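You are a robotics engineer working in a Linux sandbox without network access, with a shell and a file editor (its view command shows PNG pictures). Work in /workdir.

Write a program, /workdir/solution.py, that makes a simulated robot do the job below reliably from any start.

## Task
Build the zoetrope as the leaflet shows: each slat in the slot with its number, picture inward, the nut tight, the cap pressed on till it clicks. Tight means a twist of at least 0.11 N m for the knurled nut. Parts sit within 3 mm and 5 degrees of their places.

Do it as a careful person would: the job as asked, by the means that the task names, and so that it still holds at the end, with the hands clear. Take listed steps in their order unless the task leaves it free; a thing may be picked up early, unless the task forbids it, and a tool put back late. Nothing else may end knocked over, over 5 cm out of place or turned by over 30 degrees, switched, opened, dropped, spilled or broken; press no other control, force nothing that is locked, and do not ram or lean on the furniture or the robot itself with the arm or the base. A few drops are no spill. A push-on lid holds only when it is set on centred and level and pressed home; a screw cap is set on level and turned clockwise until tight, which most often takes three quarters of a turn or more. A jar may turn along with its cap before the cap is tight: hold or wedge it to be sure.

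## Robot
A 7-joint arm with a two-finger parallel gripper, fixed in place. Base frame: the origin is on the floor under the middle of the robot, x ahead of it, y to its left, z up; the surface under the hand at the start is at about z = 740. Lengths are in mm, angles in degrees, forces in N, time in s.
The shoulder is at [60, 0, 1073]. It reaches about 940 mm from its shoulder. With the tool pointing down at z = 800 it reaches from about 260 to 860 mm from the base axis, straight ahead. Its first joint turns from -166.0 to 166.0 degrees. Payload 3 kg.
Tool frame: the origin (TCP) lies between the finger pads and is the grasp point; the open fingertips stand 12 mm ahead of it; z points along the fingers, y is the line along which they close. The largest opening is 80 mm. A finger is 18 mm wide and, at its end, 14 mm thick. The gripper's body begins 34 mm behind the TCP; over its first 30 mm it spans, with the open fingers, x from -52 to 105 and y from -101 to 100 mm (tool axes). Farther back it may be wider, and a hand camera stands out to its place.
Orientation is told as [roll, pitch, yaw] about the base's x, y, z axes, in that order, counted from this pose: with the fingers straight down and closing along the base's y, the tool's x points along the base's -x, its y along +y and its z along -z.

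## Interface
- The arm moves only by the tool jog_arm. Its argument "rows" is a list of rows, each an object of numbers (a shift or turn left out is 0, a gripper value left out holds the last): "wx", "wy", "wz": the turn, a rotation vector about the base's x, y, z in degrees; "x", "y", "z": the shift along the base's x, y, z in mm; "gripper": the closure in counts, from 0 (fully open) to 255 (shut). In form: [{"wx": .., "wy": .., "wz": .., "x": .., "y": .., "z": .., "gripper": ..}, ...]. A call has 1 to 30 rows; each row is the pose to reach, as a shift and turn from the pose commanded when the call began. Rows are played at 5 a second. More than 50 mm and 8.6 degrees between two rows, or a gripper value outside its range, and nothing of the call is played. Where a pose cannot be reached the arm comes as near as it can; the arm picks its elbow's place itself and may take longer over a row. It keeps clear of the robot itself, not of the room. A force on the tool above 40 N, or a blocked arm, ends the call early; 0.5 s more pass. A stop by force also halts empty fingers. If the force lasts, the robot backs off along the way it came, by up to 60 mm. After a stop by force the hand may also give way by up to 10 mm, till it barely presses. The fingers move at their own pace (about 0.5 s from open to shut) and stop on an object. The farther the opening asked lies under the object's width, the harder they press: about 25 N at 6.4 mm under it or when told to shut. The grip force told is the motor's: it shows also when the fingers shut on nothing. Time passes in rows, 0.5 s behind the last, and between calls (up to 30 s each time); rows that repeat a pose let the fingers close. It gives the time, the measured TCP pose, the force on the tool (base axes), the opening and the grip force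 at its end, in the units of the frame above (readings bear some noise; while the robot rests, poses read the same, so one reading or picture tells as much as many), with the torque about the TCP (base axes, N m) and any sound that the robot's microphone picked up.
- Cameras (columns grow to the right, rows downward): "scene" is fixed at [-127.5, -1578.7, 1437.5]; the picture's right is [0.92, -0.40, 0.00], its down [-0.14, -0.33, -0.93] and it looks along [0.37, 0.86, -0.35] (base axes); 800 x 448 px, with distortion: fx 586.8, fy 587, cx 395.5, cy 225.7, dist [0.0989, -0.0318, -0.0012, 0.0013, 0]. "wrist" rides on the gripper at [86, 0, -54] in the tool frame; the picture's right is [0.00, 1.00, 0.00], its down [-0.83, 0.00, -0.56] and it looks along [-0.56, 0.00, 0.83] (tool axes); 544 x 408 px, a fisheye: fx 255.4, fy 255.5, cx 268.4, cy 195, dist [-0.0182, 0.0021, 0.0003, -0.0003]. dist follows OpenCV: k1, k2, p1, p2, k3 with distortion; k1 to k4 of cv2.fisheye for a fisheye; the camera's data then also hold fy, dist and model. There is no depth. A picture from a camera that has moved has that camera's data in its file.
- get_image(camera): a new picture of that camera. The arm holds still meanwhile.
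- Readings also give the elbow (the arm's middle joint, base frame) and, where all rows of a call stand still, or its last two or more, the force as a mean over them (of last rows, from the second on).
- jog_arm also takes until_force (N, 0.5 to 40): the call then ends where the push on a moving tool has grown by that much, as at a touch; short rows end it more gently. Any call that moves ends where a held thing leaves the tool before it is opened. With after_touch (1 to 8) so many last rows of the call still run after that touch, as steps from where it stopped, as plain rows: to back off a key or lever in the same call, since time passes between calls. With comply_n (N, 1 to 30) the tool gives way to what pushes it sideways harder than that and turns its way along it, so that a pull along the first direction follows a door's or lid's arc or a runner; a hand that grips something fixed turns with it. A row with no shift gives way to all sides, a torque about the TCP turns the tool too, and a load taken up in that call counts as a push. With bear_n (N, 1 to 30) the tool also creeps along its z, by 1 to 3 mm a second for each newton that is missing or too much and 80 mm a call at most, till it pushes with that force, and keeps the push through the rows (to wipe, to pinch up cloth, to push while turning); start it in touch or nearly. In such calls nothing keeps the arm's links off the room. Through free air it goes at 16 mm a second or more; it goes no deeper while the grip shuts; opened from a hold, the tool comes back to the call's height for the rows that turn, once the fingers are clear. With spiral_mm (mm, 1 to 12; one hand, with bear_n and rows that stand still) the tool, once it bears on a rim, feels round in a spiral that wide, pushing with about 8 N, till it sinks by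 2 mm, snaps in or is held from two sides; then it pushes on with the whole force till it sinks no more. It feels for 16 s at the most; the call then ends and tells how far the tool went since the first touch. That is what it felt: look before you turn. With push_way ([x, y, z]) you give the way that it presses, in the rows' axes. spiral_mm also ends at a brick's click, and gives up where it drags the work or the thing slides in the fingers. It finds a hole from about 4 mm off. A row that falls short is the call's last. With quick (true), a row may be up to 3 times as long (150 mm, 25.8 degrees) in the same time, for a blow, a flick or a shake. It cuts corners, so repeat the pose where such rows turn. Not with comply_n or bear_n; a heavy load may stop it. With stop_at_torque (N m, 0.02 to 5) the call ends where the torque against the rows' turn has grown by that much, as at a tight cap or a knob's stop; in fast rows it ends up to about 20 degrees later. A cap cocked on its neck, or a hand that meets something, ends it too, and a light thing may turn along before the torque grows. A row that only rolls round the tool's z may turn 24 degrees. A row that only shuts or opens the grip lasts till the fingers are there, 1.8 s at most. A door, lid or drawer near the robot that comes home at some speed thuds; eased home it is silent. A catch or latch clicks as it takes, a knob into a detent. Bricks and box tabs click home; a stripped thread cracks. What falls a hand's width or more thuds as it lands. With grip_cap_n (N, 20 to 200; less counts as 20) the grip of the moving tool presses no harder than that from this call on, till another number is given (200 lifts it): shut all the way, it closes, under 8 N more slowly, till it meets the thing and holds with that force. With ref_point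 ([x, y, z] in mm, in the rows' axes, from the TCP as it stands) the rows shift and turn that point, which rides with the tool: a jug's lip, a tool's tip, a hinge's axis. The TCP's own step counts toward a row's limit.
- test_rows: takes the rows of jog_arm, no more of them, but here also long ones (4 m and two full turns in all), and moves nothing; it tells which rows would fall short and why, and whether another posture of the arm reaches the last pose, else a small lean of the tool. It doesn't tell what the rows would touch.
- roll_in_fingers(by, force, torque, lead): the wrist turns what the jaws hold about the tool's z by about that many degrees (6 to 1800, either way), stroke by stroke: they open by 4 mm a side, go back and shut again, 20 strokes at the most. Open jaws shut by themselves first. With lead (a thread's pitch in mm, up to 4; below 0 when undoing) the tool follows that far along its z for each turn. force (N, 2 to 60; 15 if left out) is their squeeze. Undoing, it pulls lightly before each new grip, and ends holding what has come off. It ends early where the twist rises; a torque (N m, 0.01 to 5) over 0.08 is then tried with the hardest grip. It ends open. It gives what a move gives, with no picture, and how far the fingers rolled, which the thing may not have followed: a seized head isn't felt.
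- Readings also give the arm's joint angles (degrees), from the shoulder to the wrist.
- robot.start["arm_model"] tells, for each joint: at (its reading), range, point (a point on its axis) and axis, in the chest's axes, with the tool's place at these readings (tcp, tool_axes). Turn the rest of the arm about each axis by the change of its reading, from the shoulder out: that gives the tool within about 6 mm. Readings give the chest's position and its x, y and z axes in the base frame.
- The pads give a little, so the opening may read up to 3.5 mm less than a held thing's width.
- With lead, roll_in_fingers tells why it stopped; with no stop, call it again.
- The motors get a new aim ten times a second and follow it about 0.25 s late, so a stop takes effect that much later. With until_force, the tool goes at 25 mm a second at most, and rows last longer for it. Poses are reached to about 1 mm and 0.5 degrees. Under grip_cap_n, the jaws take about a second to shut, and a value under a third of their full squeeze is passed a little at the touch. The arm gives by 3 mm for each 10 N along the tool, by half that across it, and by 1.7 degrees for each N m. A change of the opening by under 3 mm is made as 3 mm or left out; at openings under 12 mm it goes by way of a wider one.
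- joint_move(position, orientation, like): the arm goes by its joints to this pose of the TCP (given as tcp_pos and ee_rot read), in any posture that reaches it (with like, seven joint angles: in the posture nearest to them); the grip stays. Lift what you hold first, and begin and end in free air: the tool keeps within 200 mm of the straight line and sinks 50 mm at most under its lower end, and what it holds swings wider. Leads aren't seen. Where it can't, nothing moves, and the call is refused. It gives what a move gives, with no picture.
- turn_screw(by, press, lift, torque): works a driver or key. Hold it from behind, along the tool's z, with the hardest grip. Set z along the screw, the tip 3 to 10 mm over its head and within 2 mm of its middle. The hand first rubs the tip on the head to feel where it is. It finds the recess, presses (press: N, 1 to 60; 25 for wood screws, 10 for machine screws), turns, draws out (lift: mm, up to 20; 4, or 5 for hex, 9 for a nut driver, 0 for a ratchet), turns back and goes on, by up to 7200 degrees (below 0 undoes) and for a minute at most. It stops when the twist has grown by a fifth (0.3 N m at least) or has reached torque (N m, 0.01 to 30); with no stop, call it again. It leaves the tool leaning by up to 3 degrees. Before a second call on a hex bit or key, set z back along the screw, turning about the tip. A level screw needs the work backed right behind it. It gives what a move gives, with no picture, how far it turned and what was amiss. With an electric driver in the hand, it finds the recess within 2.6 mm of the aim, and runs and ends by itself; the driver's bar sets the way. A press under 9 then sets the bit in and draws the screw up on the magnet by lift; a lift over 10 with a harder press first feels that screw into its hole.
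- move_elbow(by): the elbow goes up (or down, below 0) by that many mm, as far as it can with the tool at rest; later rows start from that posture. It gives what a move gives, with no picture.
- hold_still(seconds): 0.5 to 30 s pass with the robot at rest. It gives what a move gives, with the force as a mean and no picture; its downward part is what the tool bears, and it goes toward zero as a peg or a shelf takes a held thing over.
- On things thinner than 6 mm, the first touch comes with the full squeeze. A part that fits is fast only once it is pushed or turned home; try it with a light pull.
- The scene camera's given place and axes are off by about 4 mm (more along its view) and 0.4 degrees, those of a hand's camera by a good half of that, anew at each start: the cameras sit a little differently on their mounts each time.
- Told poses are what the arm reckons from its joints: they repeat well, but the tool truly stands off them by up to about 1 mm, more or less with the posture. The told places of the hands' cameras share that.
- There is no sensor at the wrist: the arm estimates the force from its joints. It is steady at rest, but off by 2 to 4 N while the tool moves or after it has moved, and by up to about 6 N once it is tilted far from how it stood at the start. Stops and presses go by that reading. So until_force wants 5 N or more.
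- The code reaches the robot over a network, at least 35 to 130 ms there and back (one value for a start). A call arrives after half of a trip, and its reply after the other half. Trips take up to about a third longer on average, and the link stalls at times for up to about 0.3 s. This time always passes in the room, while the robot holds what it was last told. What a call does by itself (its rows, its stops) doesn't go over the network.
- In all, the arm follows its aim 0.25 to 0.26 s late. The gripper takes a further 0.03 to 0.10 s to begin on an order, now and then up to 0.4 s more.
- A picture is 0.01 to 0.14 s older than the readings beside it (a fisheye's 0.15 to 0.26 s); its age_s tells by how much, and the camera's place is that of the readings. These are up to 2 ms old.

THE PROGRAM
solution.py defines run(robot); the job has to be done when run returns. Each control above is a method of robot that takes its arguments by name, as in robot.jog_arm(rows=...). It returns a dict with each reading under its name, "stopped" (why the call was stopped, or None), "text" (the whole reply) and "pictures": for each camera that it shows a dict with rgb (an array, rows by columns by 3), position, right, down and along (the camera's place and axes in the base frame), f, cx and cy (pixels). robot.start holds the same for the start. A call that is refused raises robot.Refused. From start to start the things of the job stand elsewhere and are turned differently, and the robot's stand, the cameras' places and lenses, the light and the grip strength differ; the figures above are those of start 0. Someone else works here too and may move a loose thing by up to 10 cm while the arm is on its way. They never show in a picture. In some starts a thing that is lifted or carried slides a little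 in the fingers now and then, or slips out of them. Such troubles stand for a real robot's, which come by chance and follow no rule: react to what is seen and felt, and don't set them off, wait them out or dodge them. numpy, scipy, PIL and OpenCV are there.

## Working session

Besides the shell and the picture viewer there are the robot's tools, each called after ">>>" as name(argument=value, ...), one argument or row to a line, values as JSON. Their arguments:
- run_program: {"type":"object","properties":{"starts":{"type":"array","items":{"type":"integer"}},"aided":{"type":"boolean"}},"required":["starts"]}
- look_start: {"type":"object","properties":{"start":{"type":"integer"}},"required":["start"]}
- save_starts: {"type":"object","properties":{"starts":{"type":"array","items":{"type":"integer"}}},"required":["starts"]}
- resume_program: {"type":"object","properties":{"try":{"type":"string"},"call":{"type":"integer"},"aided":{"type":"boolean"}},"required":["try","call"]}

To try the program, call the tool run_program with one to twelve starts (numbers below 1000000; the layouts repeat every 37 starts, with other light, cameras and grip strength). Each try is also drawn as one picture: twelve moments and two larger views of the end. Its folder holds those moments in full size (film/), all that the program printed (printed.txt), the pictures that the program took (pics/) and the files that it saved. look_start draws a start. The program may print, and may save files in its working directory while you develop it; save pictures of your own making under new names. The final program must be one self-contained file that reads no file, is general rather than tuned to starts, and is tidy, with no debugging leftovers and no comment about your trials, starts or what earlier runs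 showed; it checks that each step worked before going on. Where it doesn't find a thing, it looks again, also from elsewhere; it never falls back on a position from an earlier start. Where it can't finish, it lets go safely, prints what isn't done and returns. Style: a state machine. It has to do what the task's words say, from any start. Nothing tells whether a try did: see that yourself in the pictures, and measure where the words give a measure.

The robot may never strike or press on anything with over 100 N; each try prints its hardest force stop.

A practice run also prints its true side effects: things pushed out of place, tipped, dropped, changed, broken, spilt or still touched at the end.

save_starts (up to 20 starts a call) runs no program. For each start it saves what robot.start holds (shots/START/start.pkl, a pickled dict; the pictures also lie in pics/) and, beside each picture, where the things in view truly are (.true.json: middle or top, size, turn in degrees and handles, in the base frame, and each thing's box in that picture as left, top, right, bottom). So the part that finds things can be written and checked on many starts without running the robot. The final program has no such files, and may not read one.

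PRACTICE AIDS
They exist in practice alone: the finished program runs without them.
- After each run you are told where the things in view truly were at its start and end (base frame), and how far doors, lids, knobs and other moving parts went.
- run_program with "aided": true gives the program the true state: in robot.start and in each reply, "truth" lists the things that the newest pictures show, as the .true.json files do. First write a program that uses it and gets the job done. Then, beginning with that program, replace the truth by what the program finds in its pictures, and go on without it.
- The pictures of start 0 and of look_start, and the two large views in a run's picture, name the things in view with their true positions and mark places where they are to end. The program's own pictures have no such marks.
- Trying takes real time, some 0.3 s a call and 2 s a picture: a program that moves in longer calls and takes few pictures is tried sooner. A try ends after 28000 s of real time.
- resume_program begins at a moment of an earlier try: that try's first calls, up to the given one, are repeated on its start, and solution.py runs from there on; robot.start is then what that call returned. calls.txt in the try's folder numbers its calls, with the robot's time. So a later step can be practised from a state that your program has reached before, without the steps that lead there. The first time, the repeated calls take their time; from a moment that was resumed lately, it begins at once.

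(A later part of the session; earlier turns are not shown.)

View /workdir/tmp/a.png

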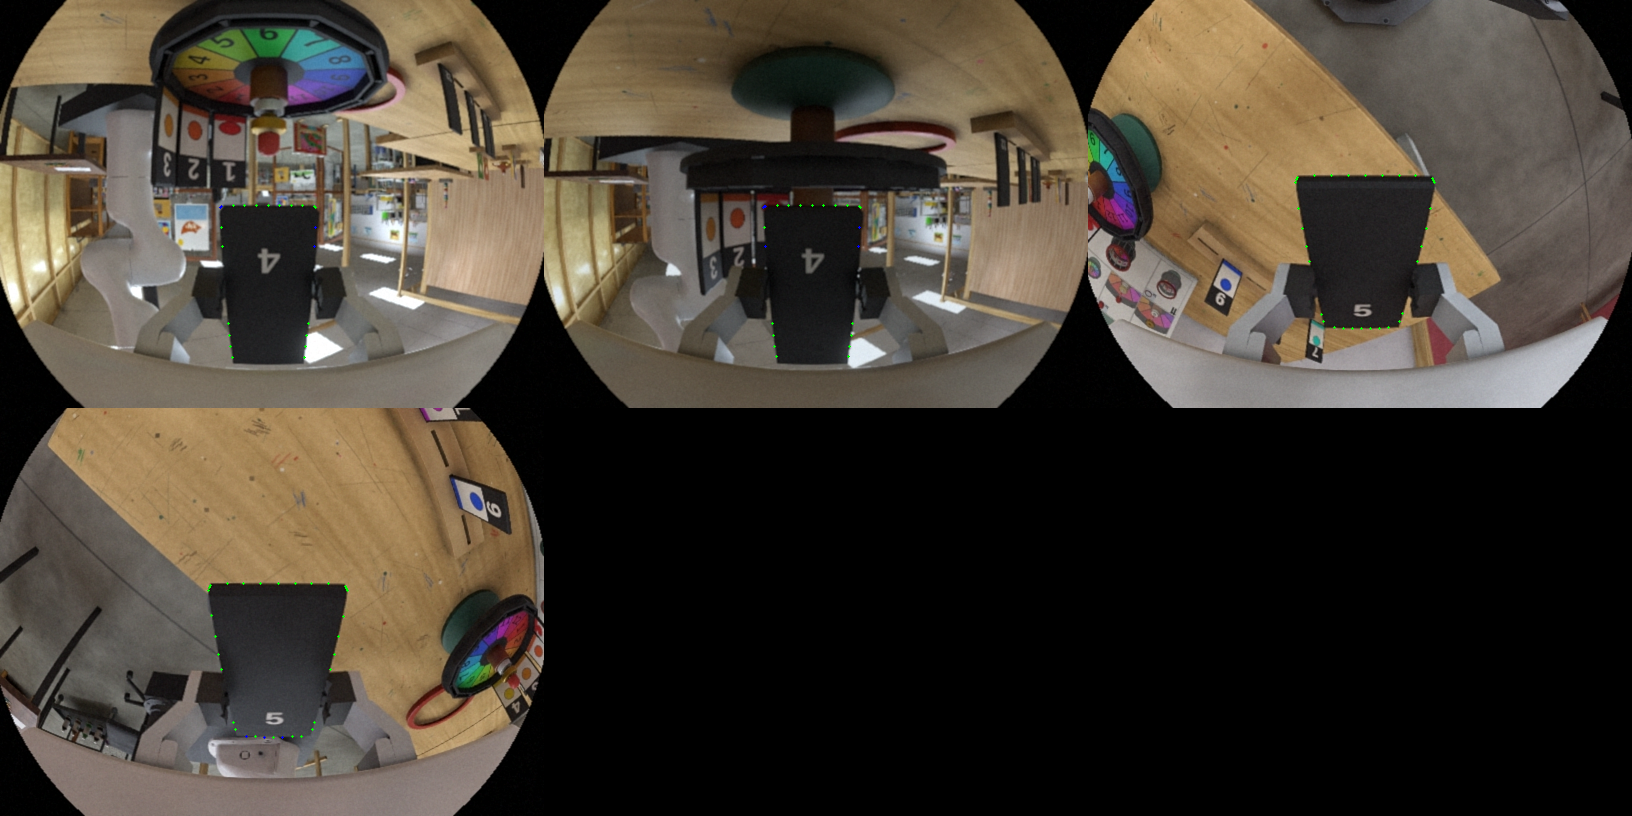

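```bash
cd /workdir; ls; cat build.sh; wc src/*
```

```text
build.sh
data
dev
pics
runs
shots
solution.py
src
src_039
src_044
src_052
src_053
src_057
src_059
src_old
start0
t1.py
tmp
tools_montage.py
#!/bin/bash
# usage: build.sh [extra dev file...]  -> solution.py
cd /workdir; cat src/*.py "$@" > solution.py; cat src/*.py > dev/sol.py
   201    796   6331 src/10_head.py
   351   2393  17448 src/15_kit.py
    78    434   3458 src/20_view.py
   176    857   8177 src/30_arm.py
    80    537   4234 src/40_calib.py
   107    755   5586 src/50_edges.py
   161   1041   7920 src/60_spot.py
   139    980   8466 src/65_hunt.py
   149    740   6540 src/70_bench.py
   125    719   6427 src/75_pilot.py
   337   2044  18607 src/78_scout.py
   224   1429  12622 src/80_plan.py
   116    617   5130 src/85_hand.py
   507   2269  22389 src/90_job.py
  2751  15611 133335 total
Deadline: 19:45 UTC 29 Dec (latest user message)
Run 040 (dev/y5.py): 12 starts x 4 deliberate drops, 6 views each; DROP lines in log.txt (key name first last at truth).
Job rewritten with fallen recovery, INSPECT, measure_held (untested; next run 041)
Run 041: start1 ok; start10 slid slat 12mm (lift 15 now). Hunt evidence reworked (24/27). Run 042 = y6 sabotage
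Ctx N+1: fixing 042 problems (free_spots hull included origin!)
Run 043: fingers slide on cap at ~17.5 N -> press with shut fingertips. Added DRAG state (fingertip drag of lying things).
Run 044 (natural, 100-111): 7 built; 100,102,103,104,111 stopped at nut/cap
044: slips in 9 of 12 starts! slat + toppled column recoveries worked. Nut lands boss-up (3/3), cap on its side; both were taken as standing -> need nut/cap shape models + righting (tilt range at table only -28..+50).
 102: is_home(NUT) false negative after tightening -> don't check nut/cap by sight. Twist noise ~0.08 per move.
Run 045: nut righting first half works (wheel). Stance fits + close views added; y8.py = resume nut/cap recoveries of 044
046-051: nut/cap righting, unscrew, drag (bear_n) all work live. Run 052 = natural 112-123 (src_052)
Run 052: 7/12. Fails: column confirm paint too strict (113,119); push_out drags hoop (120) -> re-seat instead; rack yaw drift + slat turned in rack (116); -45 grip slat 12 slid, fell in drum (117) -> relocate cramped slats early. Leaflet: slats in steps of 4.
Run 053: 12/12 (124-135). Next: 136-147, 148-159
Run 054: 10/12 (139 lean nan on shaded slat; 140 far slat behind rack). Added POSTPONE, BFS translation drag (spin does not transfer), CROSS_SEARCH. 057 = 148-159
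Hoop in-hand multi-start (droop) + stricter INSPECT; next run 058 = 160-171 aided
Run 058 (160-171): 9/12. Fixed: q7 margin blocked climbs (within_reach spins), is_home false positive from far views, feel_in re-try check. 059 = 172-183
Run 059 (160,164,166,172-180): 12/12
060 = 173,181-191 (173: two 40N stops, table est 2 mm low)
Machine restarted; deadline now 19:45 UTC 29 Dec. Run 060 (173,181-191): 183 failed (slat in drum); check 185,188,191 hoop
After restart: src intact; logs 056-060 lost; sm.sh recreated. 061 = 183,185,188,191,192-199 aided
Run 061 (183,185,188,191-199): 12/12; hoop missing in truth list = only visibility
Added MAKE_ROOM (in_the_way, in_drum); dev/y12.py = drops over the drum; run 062
Run 062 (y12): 17 drops over drum: 3 flat in trough, 7 propped on rim (r 46-54, z 823), 4 beside foot; nearly none recovered; hunt poor in a full drum
Ctx N+2 (09:25): adding disk occlusion to Hunt
063 (resume 062/193, 28 min): just_found loop (make it a set); horizontal-tool seat gave 43/51 N
Fixed just_found set, from_above seats, leaves_handy strict; 064 = natural 200-211 aided (finals: use starts >=1000)
064: 9/12: 206 (edge-grip seat fell -> grip loop), 209 (nut out of reach, L24), 210 (out of reach loop at nut, near foot)
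```

```bash
cd /workdir; cat src/85_hand.py
```

```text
# ---------------------------------------------------------------- holding and letting go

# Where to try again, along the thing's x and y, when it lands on a rim. The second try is sure to land on it.
HOLE_SEARCH = [(0, 0), (4.5, 0), (1.3, 0), (-1.3, 0), (0, 1.3), (0, -1.3), (2.6, 0), (-2.6, 0)]
SLOT_SEARCH = [(0, 0), (-4.5, 0), (0, 1.8), (0, -1.8), (1.5, 0), (-1.5, 0)]
# The same for a slat that is held by its edges, which is centred along the slot but may have swung across it.
CROSS_SEARCH = [(0, 0), (-4.5, 0), (1.1, 0), (-1.1, 0), (2.2, 0), (-2.2, 0), (3.3, 0), (-3.3, 0), (0, 1.5), (0, -1.5)]
# The same for a part that is on the spindle's thin tip already and lands on the shoulder below.
SHOULDER_SEARCH = [(0, 0), (0.8, 0), (-0.8, 0), (0, 0.8), (0, -0.8), (1.1, 1.1), (-1.1, -1.1), (1.1, -1.1), (-1.1, 1.1)]


class Hand:
    """Takes hold of things, feels them into their holes, and lets them go."""

    def __init__(self, arm, bench, pilot):
        self.arm, self.bench, self.pilot = arm, bench, pilot

    @property
    def thing(self):
        return self.pilot.load and self.pilot.load[0]

    @property
    def grip(self):
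        return self.pilot.load[1]

    @property
    def pose(self):
        """The pose that is commanded for the thing in the hand."""
        return self.grip.holding(self.arm.aim)

    def holds(self):
        return bool(self.pilot.load) and self.arm.gap > self.grip.width - max(2.5, self.grip.width / 6)

    def check_hold(self):
        if not self.holds():
            raise Setback("the fingers hold nothing")

    def reach_for(self, grip):
        """Goes down to a grip from above it, feeling for anything in the way; the last few mm may be given up."""
        arm = self.arm
        arm.line(grip.backed(max(20, arm.aim.place[2] - grip.place[2])), grip.opening)
        if arm.feel(grip, 12, step=5):
            short = arm.tool.place[2] - grip.place[2]
            if short > 4:
                raise Setback("the fingers met something on their way down")
            grip = grip.backed(max(0, short) + 1)
        arm.line(grip, rest=1)

    def close_on(self, grip):
        self.reach_for(grip)
        self.arm.fingers(0)
        if not -max(2.5, grip.width / 6) < self.arm.gap - grip.width < 2.5:
            raise Setback(f"the fingers shut to {self.arm.gap:.1f} mm instead of {grip.width:.1f} mm")

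    def take(self, thing, pose, grip):
        self.close_on(grip)
        miss = grip.local(self.arm.tool.place) * [1, 0, 1]
        self.pilot.load = thing, pose.relate(replace(grip, place=grip.world(miss)))
        self.bench.lose(thing)

    def draw_out(self):
        self.arm.line(self.arm.aim.backed(24), step=8)
        self.check_hold()

    def bring(self, pose, **pace):
        """Moves what is held straight to a pose."""
        self.arm.line(pose.carry(self.grip), **pace)

    def sink(self, mouth, depth, force):
        """Lowers what is held through a pose; tells how far below that it gets, up to a depth."""
        self.bring(mouth.raised(self.pose.place[2] - mouth.place[2]), step=3, swing=2, rest=2)
        met = self.arm.feel(mouth.raised(-depth).carry(self.grip), force)
        self.check_hold()
        return mouth.place[2] - self.grip.holding(self.arm.tool).place[2] if met else depth

    def feel_in(self, mouth, depth, enough, force, shifts):
        """Lowers what is held into a slot or onto the spindle; tells whether it went to this depth at the first go.

        Where it lands on the rim, it tries a little to the sides. A thing that has slid down in the fingers lands
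        early each time, so a try also counts as in, or is made again, where it sinks by enough more than another.
        """
        tries, sinks = [mouth.shifted(mouth.axes @ [*shift, 0]) for shift in shifts], {}
        while tries:
            over = tries.pop(0)
            sinks[over] = self.sink(over, depth, force)
            if sinks[over] > min(0, *sinks.values()) + enough:
                return list(sinks.values()) == [depth]
            self.arm.lift(15, step=5)
            best = max(sinks, key=sinks.get)
            if sinks[best] > sinks[over] + enough:
                tries.insert(0, best)
        raise Setback(f"the {self.thing.name} does not go in")

    def wring(self, twist):
        """Turns the shut fingers clockwise, step by step; tells whether that comes to take such a twist."""
        arm = self.arm
        arm.settle()
        slack, twists = arm.moment[2], []
        for _ in range(8):
            arm.line(arm.aim.spun(-2.5), rest=2)
            arm.settle()
            twists.append(arm.moment[2] - slack)
            if len(twists) > 3 and np.mean(twists[-3:]) > twist:
                return True
        return False

    def release(self, opening, rise, rows=3, step=8.0):
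        self.arm.fingers(opening, rows)
        self.pilot.load = None
        self.arm.line(self.arm.aim.backed(rise), step=step)

    def release_slat(self):
        """Opens just enough to let go, so that the fingers keep the slat upright while it settles."""
        self.release(self.grip.width + 3.5, 24, rows=8, step=6)
```

```bash
cd /workdir; cat src/90_job.py
```

```text
# ---------------------------------------------------------------- the job

class State(Enum):
    SURVEY = auto()
    CHOOSE = auto()
    FETCH = auto()
    SET_DOWN = auto()
    SHIFT_RACK = auto()
    MAKE_ROOM = auto()
    DRAG = auto()
    THREAD = auto()
    TIGHTEN = auto()
    UNSCREW = auto()
    PRESS = auto()
    SEAT_SLAT = auto()
    TURN_DRUM = auto()
    STRAIGHTEN = auto()
    SEAT_HOOP = auto()
    INSPECT = auto()
    RECOVER = auto()
    SEARCH = auto()
    POSTPONE = auto()
    GIVE_UP = auto()
    DONE = auto()


class Job:
    """The state machine: each state is the method of its name, which returns the next state."""
    PATIENCE, ROUNDS = 80, 20

    def __init__(self, robot):
        self.arm, self.bench = Arm(robot), Bench()
        self.pilot, self.planner = Pilot(self.arm, self.bench), Planner(self.arm, self.bench)
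        self.scout, self.hand = Scout(self.arm, self.bench, self.pilot), Hand(self.arm, self.bench, self.pilot)
        self.thing = None
        self.lost_at = None
        self.trouble = "it takes too many steps"
        self.slats_upright = False
        self.asides = {}
        self.counts = Counter()
        self.dragged = {rack: np.zeros(3) for rack in RACKS}

    def run(self, state=State.SURVEY):
        while state is not State.DONE:
            if self.count("steps", self.bench.next) > self.PATIENCE:
                state = State.GIVE_UP
            state = self.step(state)

    def step(self, state):
        try:
            return getattr(self, state.name.lower())()
        except Lost as trouble:
            self.trouble, self.thing, self.lost_at = trouble, trouble.thing, None
            return State.SEARCH
        except Setback as trouble:
            self.trouble = trouble
            return State.RECOVER
        except GiveUp as trouble:
            self.trouble = trouble
            return State.POSTPONE

    def count(self, *key):
        """How often this has come up, this time included."""
        self.counts[key] += 1
        return self.counts[key]

    def survey(self):
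        self.scout.survey(17 * (self.count("survey") % 3 - 1))
        return State.CHOOSE

    def choose(self):
        """Goes on with the next thing, or first sees to one that the drum would be in the way of."""
        bench, self.thing = self.bench, self.hand.thing or self.bench.next
        if not len(bench.free_spots):
            return State.SURVEY
        if self.hand.thing:
            return self.placing()
        if self.thing is None:
            return State.INSPECT
        if self.thing is CAP and bench.knows(CAP) and bench.holder(CAP):
            return State.PRESS
        if self.thing is HOOP and not self.slats_upright and bench.knows(HOOP) and not bench.lies_askew(HOOP):
            return State.STRAIGHTEN
        return self.look_ahead() or State.FETCH

    def look_ahead(self):
        """The state that sees to a later thing which is out of place or would get hard to take, if there is one."""
        bench, planner = self.bench, self.planner
        ahead = SLATS[self.thing.number:] if self.thing in SLATS else (COLLAR, NUT, CAP) if self.thing is DISK else ()
        for later in ahead:
            if not bench.knows(later) or later in (*bench.done, *bench.postponed) or self.counts["ahead", later] > 2:
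                continue
            if later in STACK:
                state = not planner.is_handy(later) and State.FETCH
            elif self.thing is SLATS[0]:
                state = not planner.is_handy(later) and State.SHIFT_RACK
            else:
                state = (bench.lies_askew(later) or planner.gets_cramped(later)) and State.FETCH
            if state:
                self.thing = later
                self.count("ahead", later)
                return state
        return None

    def placing(self):
        """The state that puts down what is held."""
        if self.thing in SLATS:
            return State.SEAT_SLAT
        if self.thing is not self.bench.next or not self.hand.grip.true:
            return State.SET_DOWN
        if self.thing is HOOP:
            return State.SEAT_HOOP if self.slats_upright else State.SET_DOWN
        return State.THREAD

    # Taking things up and putting them aside

    def fetch(self):
        bench, planner, thing = self.bench, self.planner, self.thing
        if not bench.knows(thing) or (bench.lies_askew(thing) and thing not in self.scout.just_found):
            raise Lost(thing)
        grip = planner.direct_grip(thing) if thing in SLATS else planner.grip(thing)
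        if grip is None and thing in SLATS:
            can_turn = thing is bench.next and bench.slats_in(DISK) and not bench.lies_askew(thing)
            if can_turn and planner.true_grip(thing) and self.count("turn", thing) < 3:
                return State.TURN_DRUM
            grip = planner.passing_grip(thing) or planner.grip(thing)
        if grip is None:
            return State.MAKE_ROOM if bench.lies_askew(thing) else State.SHIFT_RACK
        if thing in SLATS and not grip.true:
            self.scout.check_spindle(*self.scout.look_over(bench.place(DISK), 230, (90,)))
        pose, grip = self.look_before_taking(thing, grip)
        if pose is None:
            return State.FETCH
        self.scout.just_found.clear()
        if bench.holder(thing) is FOOT:
            self.hand.take(thing, pose, grip)
            return State.TIGHTEN if self.count("tighten") % 3 else State.UNSCREW
        self.hand.take(thing, pose, replace(grip, true=False) if thing in STACK and pose.tilt > 1 else grip)
        self.hand.draw_out()
        return self.placing()

    def look_before_taking(self, thing, grip):
        """Measures a thing from close by and hovers over the grip; tells its pose and the grip, unless it has moved."""
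        arm, bench, scout = self.arm, self.bench, self.scout
        planned, holder = bench.pose(thing), bench.holder(thing)
        if holder in RACKS:
            pose = scout.check_slat(thing, scout.face_slat(thing, grip))
        else:
            self.pilot.travel(grip.backed(min(thing.rise, 80)))
            if holder:
                scout.check_spindle(arm.look())
            elif not bench.lies_askew(thing):
                scout.check(thing, arm.look())
            pose = bench.pose(thing)
        if apart(bench.place(thing), planned.place) > 5 or angle_between(pose.axes, planned.axes) > 4:
            return None, None
        grip = pose.carry(planned.relate(grip))
        if holder in RACKS:
            self.pilot.travel(grip.backed(30))
        return pose, grip

    def set_down(self):
        """Puts what is held on the bench, where it can be taken with a better grip."""
        arm, bench, hand, thing = self.arm, self.bench, self.hand, self.thing
        down = self.planner.free_spot(thing, hand.grip)
        if down is None:
            raise GiveUp(f"there is no free place for the {thing.name}")
        self.pilot.travel(down.backed(30))
        hand.check_hold()
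        arm.feel(down.backed(0.5), 8, step=4)
        pose = hand.pose
        hand.release(hand.grip.width + 5, 24, rows=6)
        hand.release(down.opening, 21, rows=1)
        stands = thing not in SLATS and min(pose.tilt, 180 if thing in (NUT, CAP) else 180 - pose.tilt) < 40
        standing = upright(at(pose.world(thing.middle), bench.table), pose.facing * (thing is DISK))
        bench.enter(thing, standing if stands else pose)
        return State.CHOOSE

    def make_room(self):
        """Has a slat taken out of the drum for now, if that lets the hand get at a fallen thing."""
        in_the_way = self.planner.in_the_way(self.thing) if self.bench.in_drum(self.thing) else []
        if not in_the_way:
            return State.DRAG
        self.thing = in_the_way[0]
        return State.FETCH

    def drag(self):
        """Slides a thing under the fingertips out of a place where it cannot be gripped."""
        arm, bench, thing = self.arm, self.bench, self.thing
        way = None if bench.holder(thing) else self.planner.drag(thing)
        if way is None:
            raise GiveUp(f"there is no way to take hold of the {thing.name}")
        self.pilot.travel(way[0].raised(25))
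        self.scout.just_found.clear()
        if arm.feel(way[0].raised(-8), 7):
            for step in way[1:]:
                arm.wipe(step, 8)
            bench.enter(thing, way[-1].carry(way[0].relate(bench.pose(thing))))
        arm.lift(25, step=8)
        return State.CHOOSE

    def shift_rack(self):
        """Drags a rack a little by one of its slats, to make room for the hand."""
        arm, bench = self.arm, self.bench
        shift = self.planner.rack_shift(self.thing, self.dragged)
        if shift is None:
            self.counts["ahead", self.thing] = 3
            return State.DRAG if self.thing is bench.next else State.CHOOSE
        by, slat, grip = shift
        rack = bench.holder(slat)
        pose, grip = self.look_before_taking(slat, grip)
        if pose:
            self.hand.close_on(grip)
            arm.feel(grip.shifted(by), 18, step=2.5)
            moved = at(arm.tool.place - grip.place, 0)
            self.dragged[rack] += moved
            bench.enter(rack, bench.pose(rack).shifted(0.93 * moved))
            self.hand.release(9, 30, rows=5)
        return State.CHOOSE

    # The parts on the spindle

    def thread(self):
        arm, bench, hand, part = self.arm, self.bench, self.hand, self.thing
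        hover = self.planner.over_spindle(part, hand.grip)
        if hover is None:
            return State.SET_DOWN
        self.pilot.travel(hover)
        view = arm.look()
        hand.check_hold()
        if part is not DISK:
            self.scout.check_spindle(view)
        tip = upright(bench.pose(FOOT).world(Foot.SPINDLE * UP), hand.pose.facing)
        if apart(tip.place, hand.pose.place) > 6:
            return State.THREAD
        arm.heard = ""
        if part is CAP:
            hand.feel_in(tip, 12, 5, 8, HOLE_SEARCH)
            hand.release(2 * CAP.radius + 14, 30)
            bench.put(CAP, FOOT, HOMES[CAP][1].raised(1))
            return State.PRESS
        if part is NUT:
            hand.feel_in(tip, 24, 9, 8, HOLE_SEARCH)
            return State.TIGHTEN
        hand.feel_in(tip, 14, 9, 10, HOLE_SEARCH)
        shoulder = upright(at(hand.pose.place, bench.table + Foot.SHOULDER), tip.facing)
        depth = min(shoulder.place[2] - bench.home(part).place[2] - 1.5, hand.grip.place[2] + 7)
        hand.feel_in(shoulder, depth, depth / 2, 10, SHOULDER_SEARCH)
        return self.leave_on_spindle()

    def leave_on_spindle(self):
        """Lets go of the part and draws the hand clear; a loose one has to show at its place."""
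        arm, bench, part = self.arm, self.bench, self.thing
        bench.mount(part)
        if part is DISK:
            bench.enter(DISK, upright(bench.place(DISK), self.hand.pose.facing))
        self.hand.release(2 * part.radius + 14, bench.table + Foot.SPINDLE + 45 - arm.aim.place[2], step=15)
        view = arm.look()
        with suppress(Lost):
            self.scout.check_spindle(view)
        if part.slides and not self.scout.is_home(part, [view]):
            bench.lose(part)
            raise Lost(part)
        return State.CHOOSE

    def tighten(self):
        """Runs the nut down, and then feels that it takes well over the twist that counts as tight."""
        arm, bench = self.arm, self.bench
        highest = bench.home(NUT).place[2] + NUT.grip + 6
        self.pilot.load = None
        for _ in range(5):
            stopped = arm.call("roll_in_fingers", by=720, force=15, torque=0.16, lead=1.0)["stopped"]
            arm.line(replace(arm.aim, place=at(bench.place(FOOT), min(arm.aim.place[2], highest))), step=3)
            if stopped:
                break
        arm.fingers(0)
        if abs(arm.gap - 2 * NUT.radius) > 5:
            raise Setback("the nut is not on the spindle")
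        bench.put(NUT, FOOT, upright((arm.aim.place[2] - NUT.grip - bench.table) * UP))
        if not self.hand.wring(0.16):
            raise Setback("the nut is not tight")
        return self.leave_on_spindle()

    def unscrew(self):
        """Takes off a nut that does not get tight, to look at it on the bench."""
        arm = self.arm
        load, self.pilot.load = self.pilot.load, None
        for _ in range(4):
            if arm.call("roll_in_fingers", by=-720, force=25, lead=-1.0)["stopped"]:
                break
        arm.fingers(0)
        if arm.feel(arm.aim.raised(24), 10):
            raise Setback("the nut does not come off")
        self.pilot.load = load
        return State.SET_DOWN

    def press(self):
        """Presses on the cap with the shut fingers, a little harder with each step, till it clicks."""
        arm, top = self.arm, self.bench.home(CAP).world(CAP.height * UP)
        poke = self.planner.best((Grip.poke(top, yaw) for yaw in YAWS), (FOOT, *STACK), (0, 20))
        if poke is None:
            raise GiveUp("the cap is out of reach")
        self.pilot.travel(poke.raised(20))
        self.scout.check_spindle(arm.look())
        poke = replace(poke, place=at(self.bench.place(FOOT), poke.place[2]))
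        arm.line(poke.raised(12), rest=1)
        if not arm.feel(poke.raised(-4), 8):
            raise Lost(CAP)
        step = min(1.5 * self.count("press"), 4.5)
        for _ in range(int(24 / step)):
            if arm.heard_click or not arm.play(arm.rows_to(arm.aim.raised(-step), rest=2)):
                break
        arm.line(poke.raised(5), step=8)
        if not arm.heard_click:
            raise Setback("the cap does not click")
        return self.leave_on_spindle()

    # The slats

    def seat_slat(self):
        """Stands the slat that is held in its slot or, with a grip that does not fit there, in another for now."""
        arm, bench, hand, slat = self.arm, self.bench, self.hand, self.thing
        stand = self.planner.free_slot(slat, hand.grip)
        if stand is None:
            return State.SET_DOWN
        holder, slot = stand
        depth, true_grip = holder.RIM - holder.FLOOR, hand.grip.true
        for high in (True, False):
            over = bench.pose(holder).carry(slot).raised(depth + 16).carry(hand.grip)
            self.pilot.travel(high and self.pilot.aloft(over) or over)
            view = arm.look()
            hand.check_hold()
            with nullcontext() if high else suppress(Lost):
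                if holder is DISK and true_grip:
                    self.scout.check_spindle(view)
        mouth = bench.pose(holder).carry(slot).raised(depth)
        smooth = hand.feel_in(mouth, depth - 3, 4, 7, SLOT_SEARCH if true_grip else CROSS_SEARCH)
        if not arm.reply["stopped"]:
            arm.lift(-2.5, step=1, rest=3)
        hand.release_slat()
        bench.put(slat, holder, slot)
        self.slats_upright = False
        if not (smooth and true_grip):
            self.measure_leans()
        return State.CHOOSE

    def turn_drum(self):
        """Turns the drum so that the next slots come within reach."""
        turns = np.array([by for by in range(-165, 166, 15) if by])
        gains = self.planner.easy_slats(self.bench.pose(DISK).facing + turns) - abs(turns) / 200
        self.turn_by([turns[i] for i in np.argsort(-gains) if gains[i] > 0])
        return State.CHOOSE

    def turn_by(self, turns):
        """Makes the first of these turns that it can, by a slat that stands in the drum."""
        arm, bench = self.arm, self.bench
        way = self.planner.drum_turn(turns)
        if way is None:
            raise Setback("the drum cannot be turned as it has to be")
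        by, slat, grip = way
        pose, grip = self.look_before_taking(slat, grip)
        if pose:
            drum = bench.pose(DISK)
            self.hand.close_on(grip)
            angles = np.r_[np.linspace(0, by, int(abs(by) / 3) + 2), by, by]
            arm.follow([drum.spun(angle).carry(drum.relate(grip)) for angle in angles])
            bench.enter(DISK, drum.spun(by))
            self.hand.release(8.5, 50, rows=8, step=6)
            self.scout.check_spindle(arm.look())

    def measure_leans(self):
        """How far each seated slat leans outward, and the views that tell it; one that is amiss is looked for."""
        bench = self.bench
        views = self.scout.look_over(bench.place(DISK), 260, (-90, 90), aside=0)
        if not self.scout.find(DISK, views, bench.place(DISK), 20):
            raise Lost(DISK)
        homes = {slat: bench.home(slat) for slat in bench.done if slat in SLATS}
        if not all(abs(slat_lean(views, home)) < 6 for home in homes.values()):
            views += self.scout.look_over(bench.place(DISK), 260, (0, 180), aside=0)
        leans = {slat: slat_lean(views, home) for slat, home in homes.items()}
        for slat, lean in leans.items():
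            if not abs(lean) < 6 and self.count("unseen", slat) < 3:
                bench.lose(slat)
                raise Lost(slat)
        return leans, views

    def straighten(self):
        """Pinches the tops of slats that lean, since the hoop only goes over upright ones.

        Where a pinch has left a slat leaning, the next one is set a little to the other side.
        """
        leans, _ = self.measure_leans()
        fussy = self.count("straighten") < self.ROUNDS
        crooked = [slat for slat, lean in leans.items() if lean > 2 or (fussy and lean < -2)]
        for slat in crooked:
            aside = np.clip(self.asides[slat] + 0.5 * np.sign(leans[slat]), -1.5, 1.5) if slat in self.asides else 0
            pose = self.bench.pose(slat).carry(upright(aside * FRONT))
            grip = self.planner.best(map(pose.carry, slat.pinches), (slat,), (0, 30))
            if grip is None:
                self.turn_by((90, -90, 60, -60))
                break
            self.pilot.travel(grip.backed(25))
            self.arm.line(grip, step=10, rest=1)
            self.hand.release(grip.width, 12, rows=8, step=4)
            self.asides[slat] = aside
        self.slats_upright = not crooked
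        return State.CHOOSE

    # The hoop

    def seat_hoop(self):
        arm, bench, hand = self.arm, self.bench, self.hand
        away = at(hand.pose.place - bench.place(DISK), 0)
        if hand.pose.place[2] < bench.place(DISK)[2]:
            hand.bring(hand.pose.shifted(unit(away) * max(0, 215 - np.linalg.norm(away))), step=8)
        grips = (upright(bench.home(HOOP).place + 24 * UP, yaw).carry(hand.grip) for yaw in YAWS)
        hover = self.planner.best((replace(grip, cost=abs(apart(grip.place, arm.chain.shoulder) - 540) / 20)
                                   for grip in grips), SLATS, (0, -24))
        if hover is None:
            return State.SET_DOWN
        self.pilot.travel(hover)
        for gap in (19, 15):
            view = arm.look()
            hand.check_hold()
            self.scout.check_drum(view)
            self.scout.measure_hoop(view)
            hand.bring(upright(bench.home(HOOP).place + gap * UP, hand.pose.facing), step=3, swing=1, rest=2)
        arm.lift(2 - gap, step=1.5, rest=2)
        hand.release(24, 40, rows=5)
        bench.mount(HOOP)
        return State.CHOOSE

    def inspect(self):
        """Sees that the hoop sits at its place over upright slats; if not, it has to come off again.

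        The first few times, it asks for a good margin.
        """
        leans, views = self.measure_leans()
        bench, home = self.bench, self.bench.home(HOOP)
        most_off, most_lean = (1.8, 2.2) if self.count("inspect") < 4 else (2.7, 2.9)
        fit = fit_outline(views, HOOP.outline, home.raised(2), TILTING, 7)
        seated = fit.share() > 0.4 and np.linalg.norm(fit.pose.place - home.place) < most_off and fit.pose.tilt < 1.6
        crooked = [slat.name for slat, lean in leans.items() if abs(lean) > most_lean]
        if not seated or (crooked and self.counts["straighten",] < self.ROUNDS):
            self.slats_upright = False
            bench.lose(HOOP)
            raise Lost(HOOP)
        if crooked:
            print("Built, but these still lean:", ", ".join(crooked))
        return State.DONE

    # When something has gone wrong

    def recover(self):
        """Backs off after a setback.

        What is still held is tried again, and then set down for a new grip; what has left the fingers is looked for.
        """
        arm, hand = self.arm, self.hand
        arm.settle(1.5)
        holds, self.lost_at = hand.holds(), arm.tool.place
        self.scout.just_found.clear()
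        if not holds:
            arm.fingers(arm.gap + 14)
        if arm.aim.place[2] < self.pilot.clear_height(arm.aim):
            arm.play(arm.rows_to(arm.aim.backed(24), step=8))
        if holds:
            self.thing, tries = hand.thing, self.count("held", hand.thing)
            if tries % (4 if hand.thing in SLATS else 2) == 0:
                return State.SET_DOWN
            if hand.thing in SLATS:
                self.scout.measure_held(90 * (tries % 4 - 1))
        elif hand.thing:
            self.thing, self.pilot.load = hand.thing, None
            return State.SEARCH
        return State.CHOOSE

    def search(self):
        self.scout.search(self.thing, self.lost_at)
        return State.CHOOSE

    def postpone(self):
        """Leaves a slat that cannot be had till the others are out of its way."""
        bench = self.bench
        if self.thing not in SLATS or self.hand.thing:
            return State.GIVE_UP
        bench.postponed.add(self.thing)
        return State.GIVE_UP if bench.next in (*bench.postponed, HOOP) else State.CHOOSE

    def give_up(self):
        """Puts down what is held, draws the hand clear, and tells what is left."""
        arm, bench, hand = self.arm, self.bench, self.hand
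        with suppress(Setback, GiveUp):
            if hand.holds():
                self.thing = hand.thing
                self.set_down()
        with suppress(Setback):
            if hand.holds():
                arm.feel(arm.aim.raised(bench.table - arm.aim.place[2]), 8, step=4)
            hand.release(arm.gap + 14, max(0, bench.table + 260 - arm.aim.place[2]))
        left = [thing.name for thing in bench.left] or ["the last check"]
        print(f"Stopped, as {self.trouble}. Not done:", ", ".join(left))
        return State.DONE


def run(robot):
    Job(robot).run()
```

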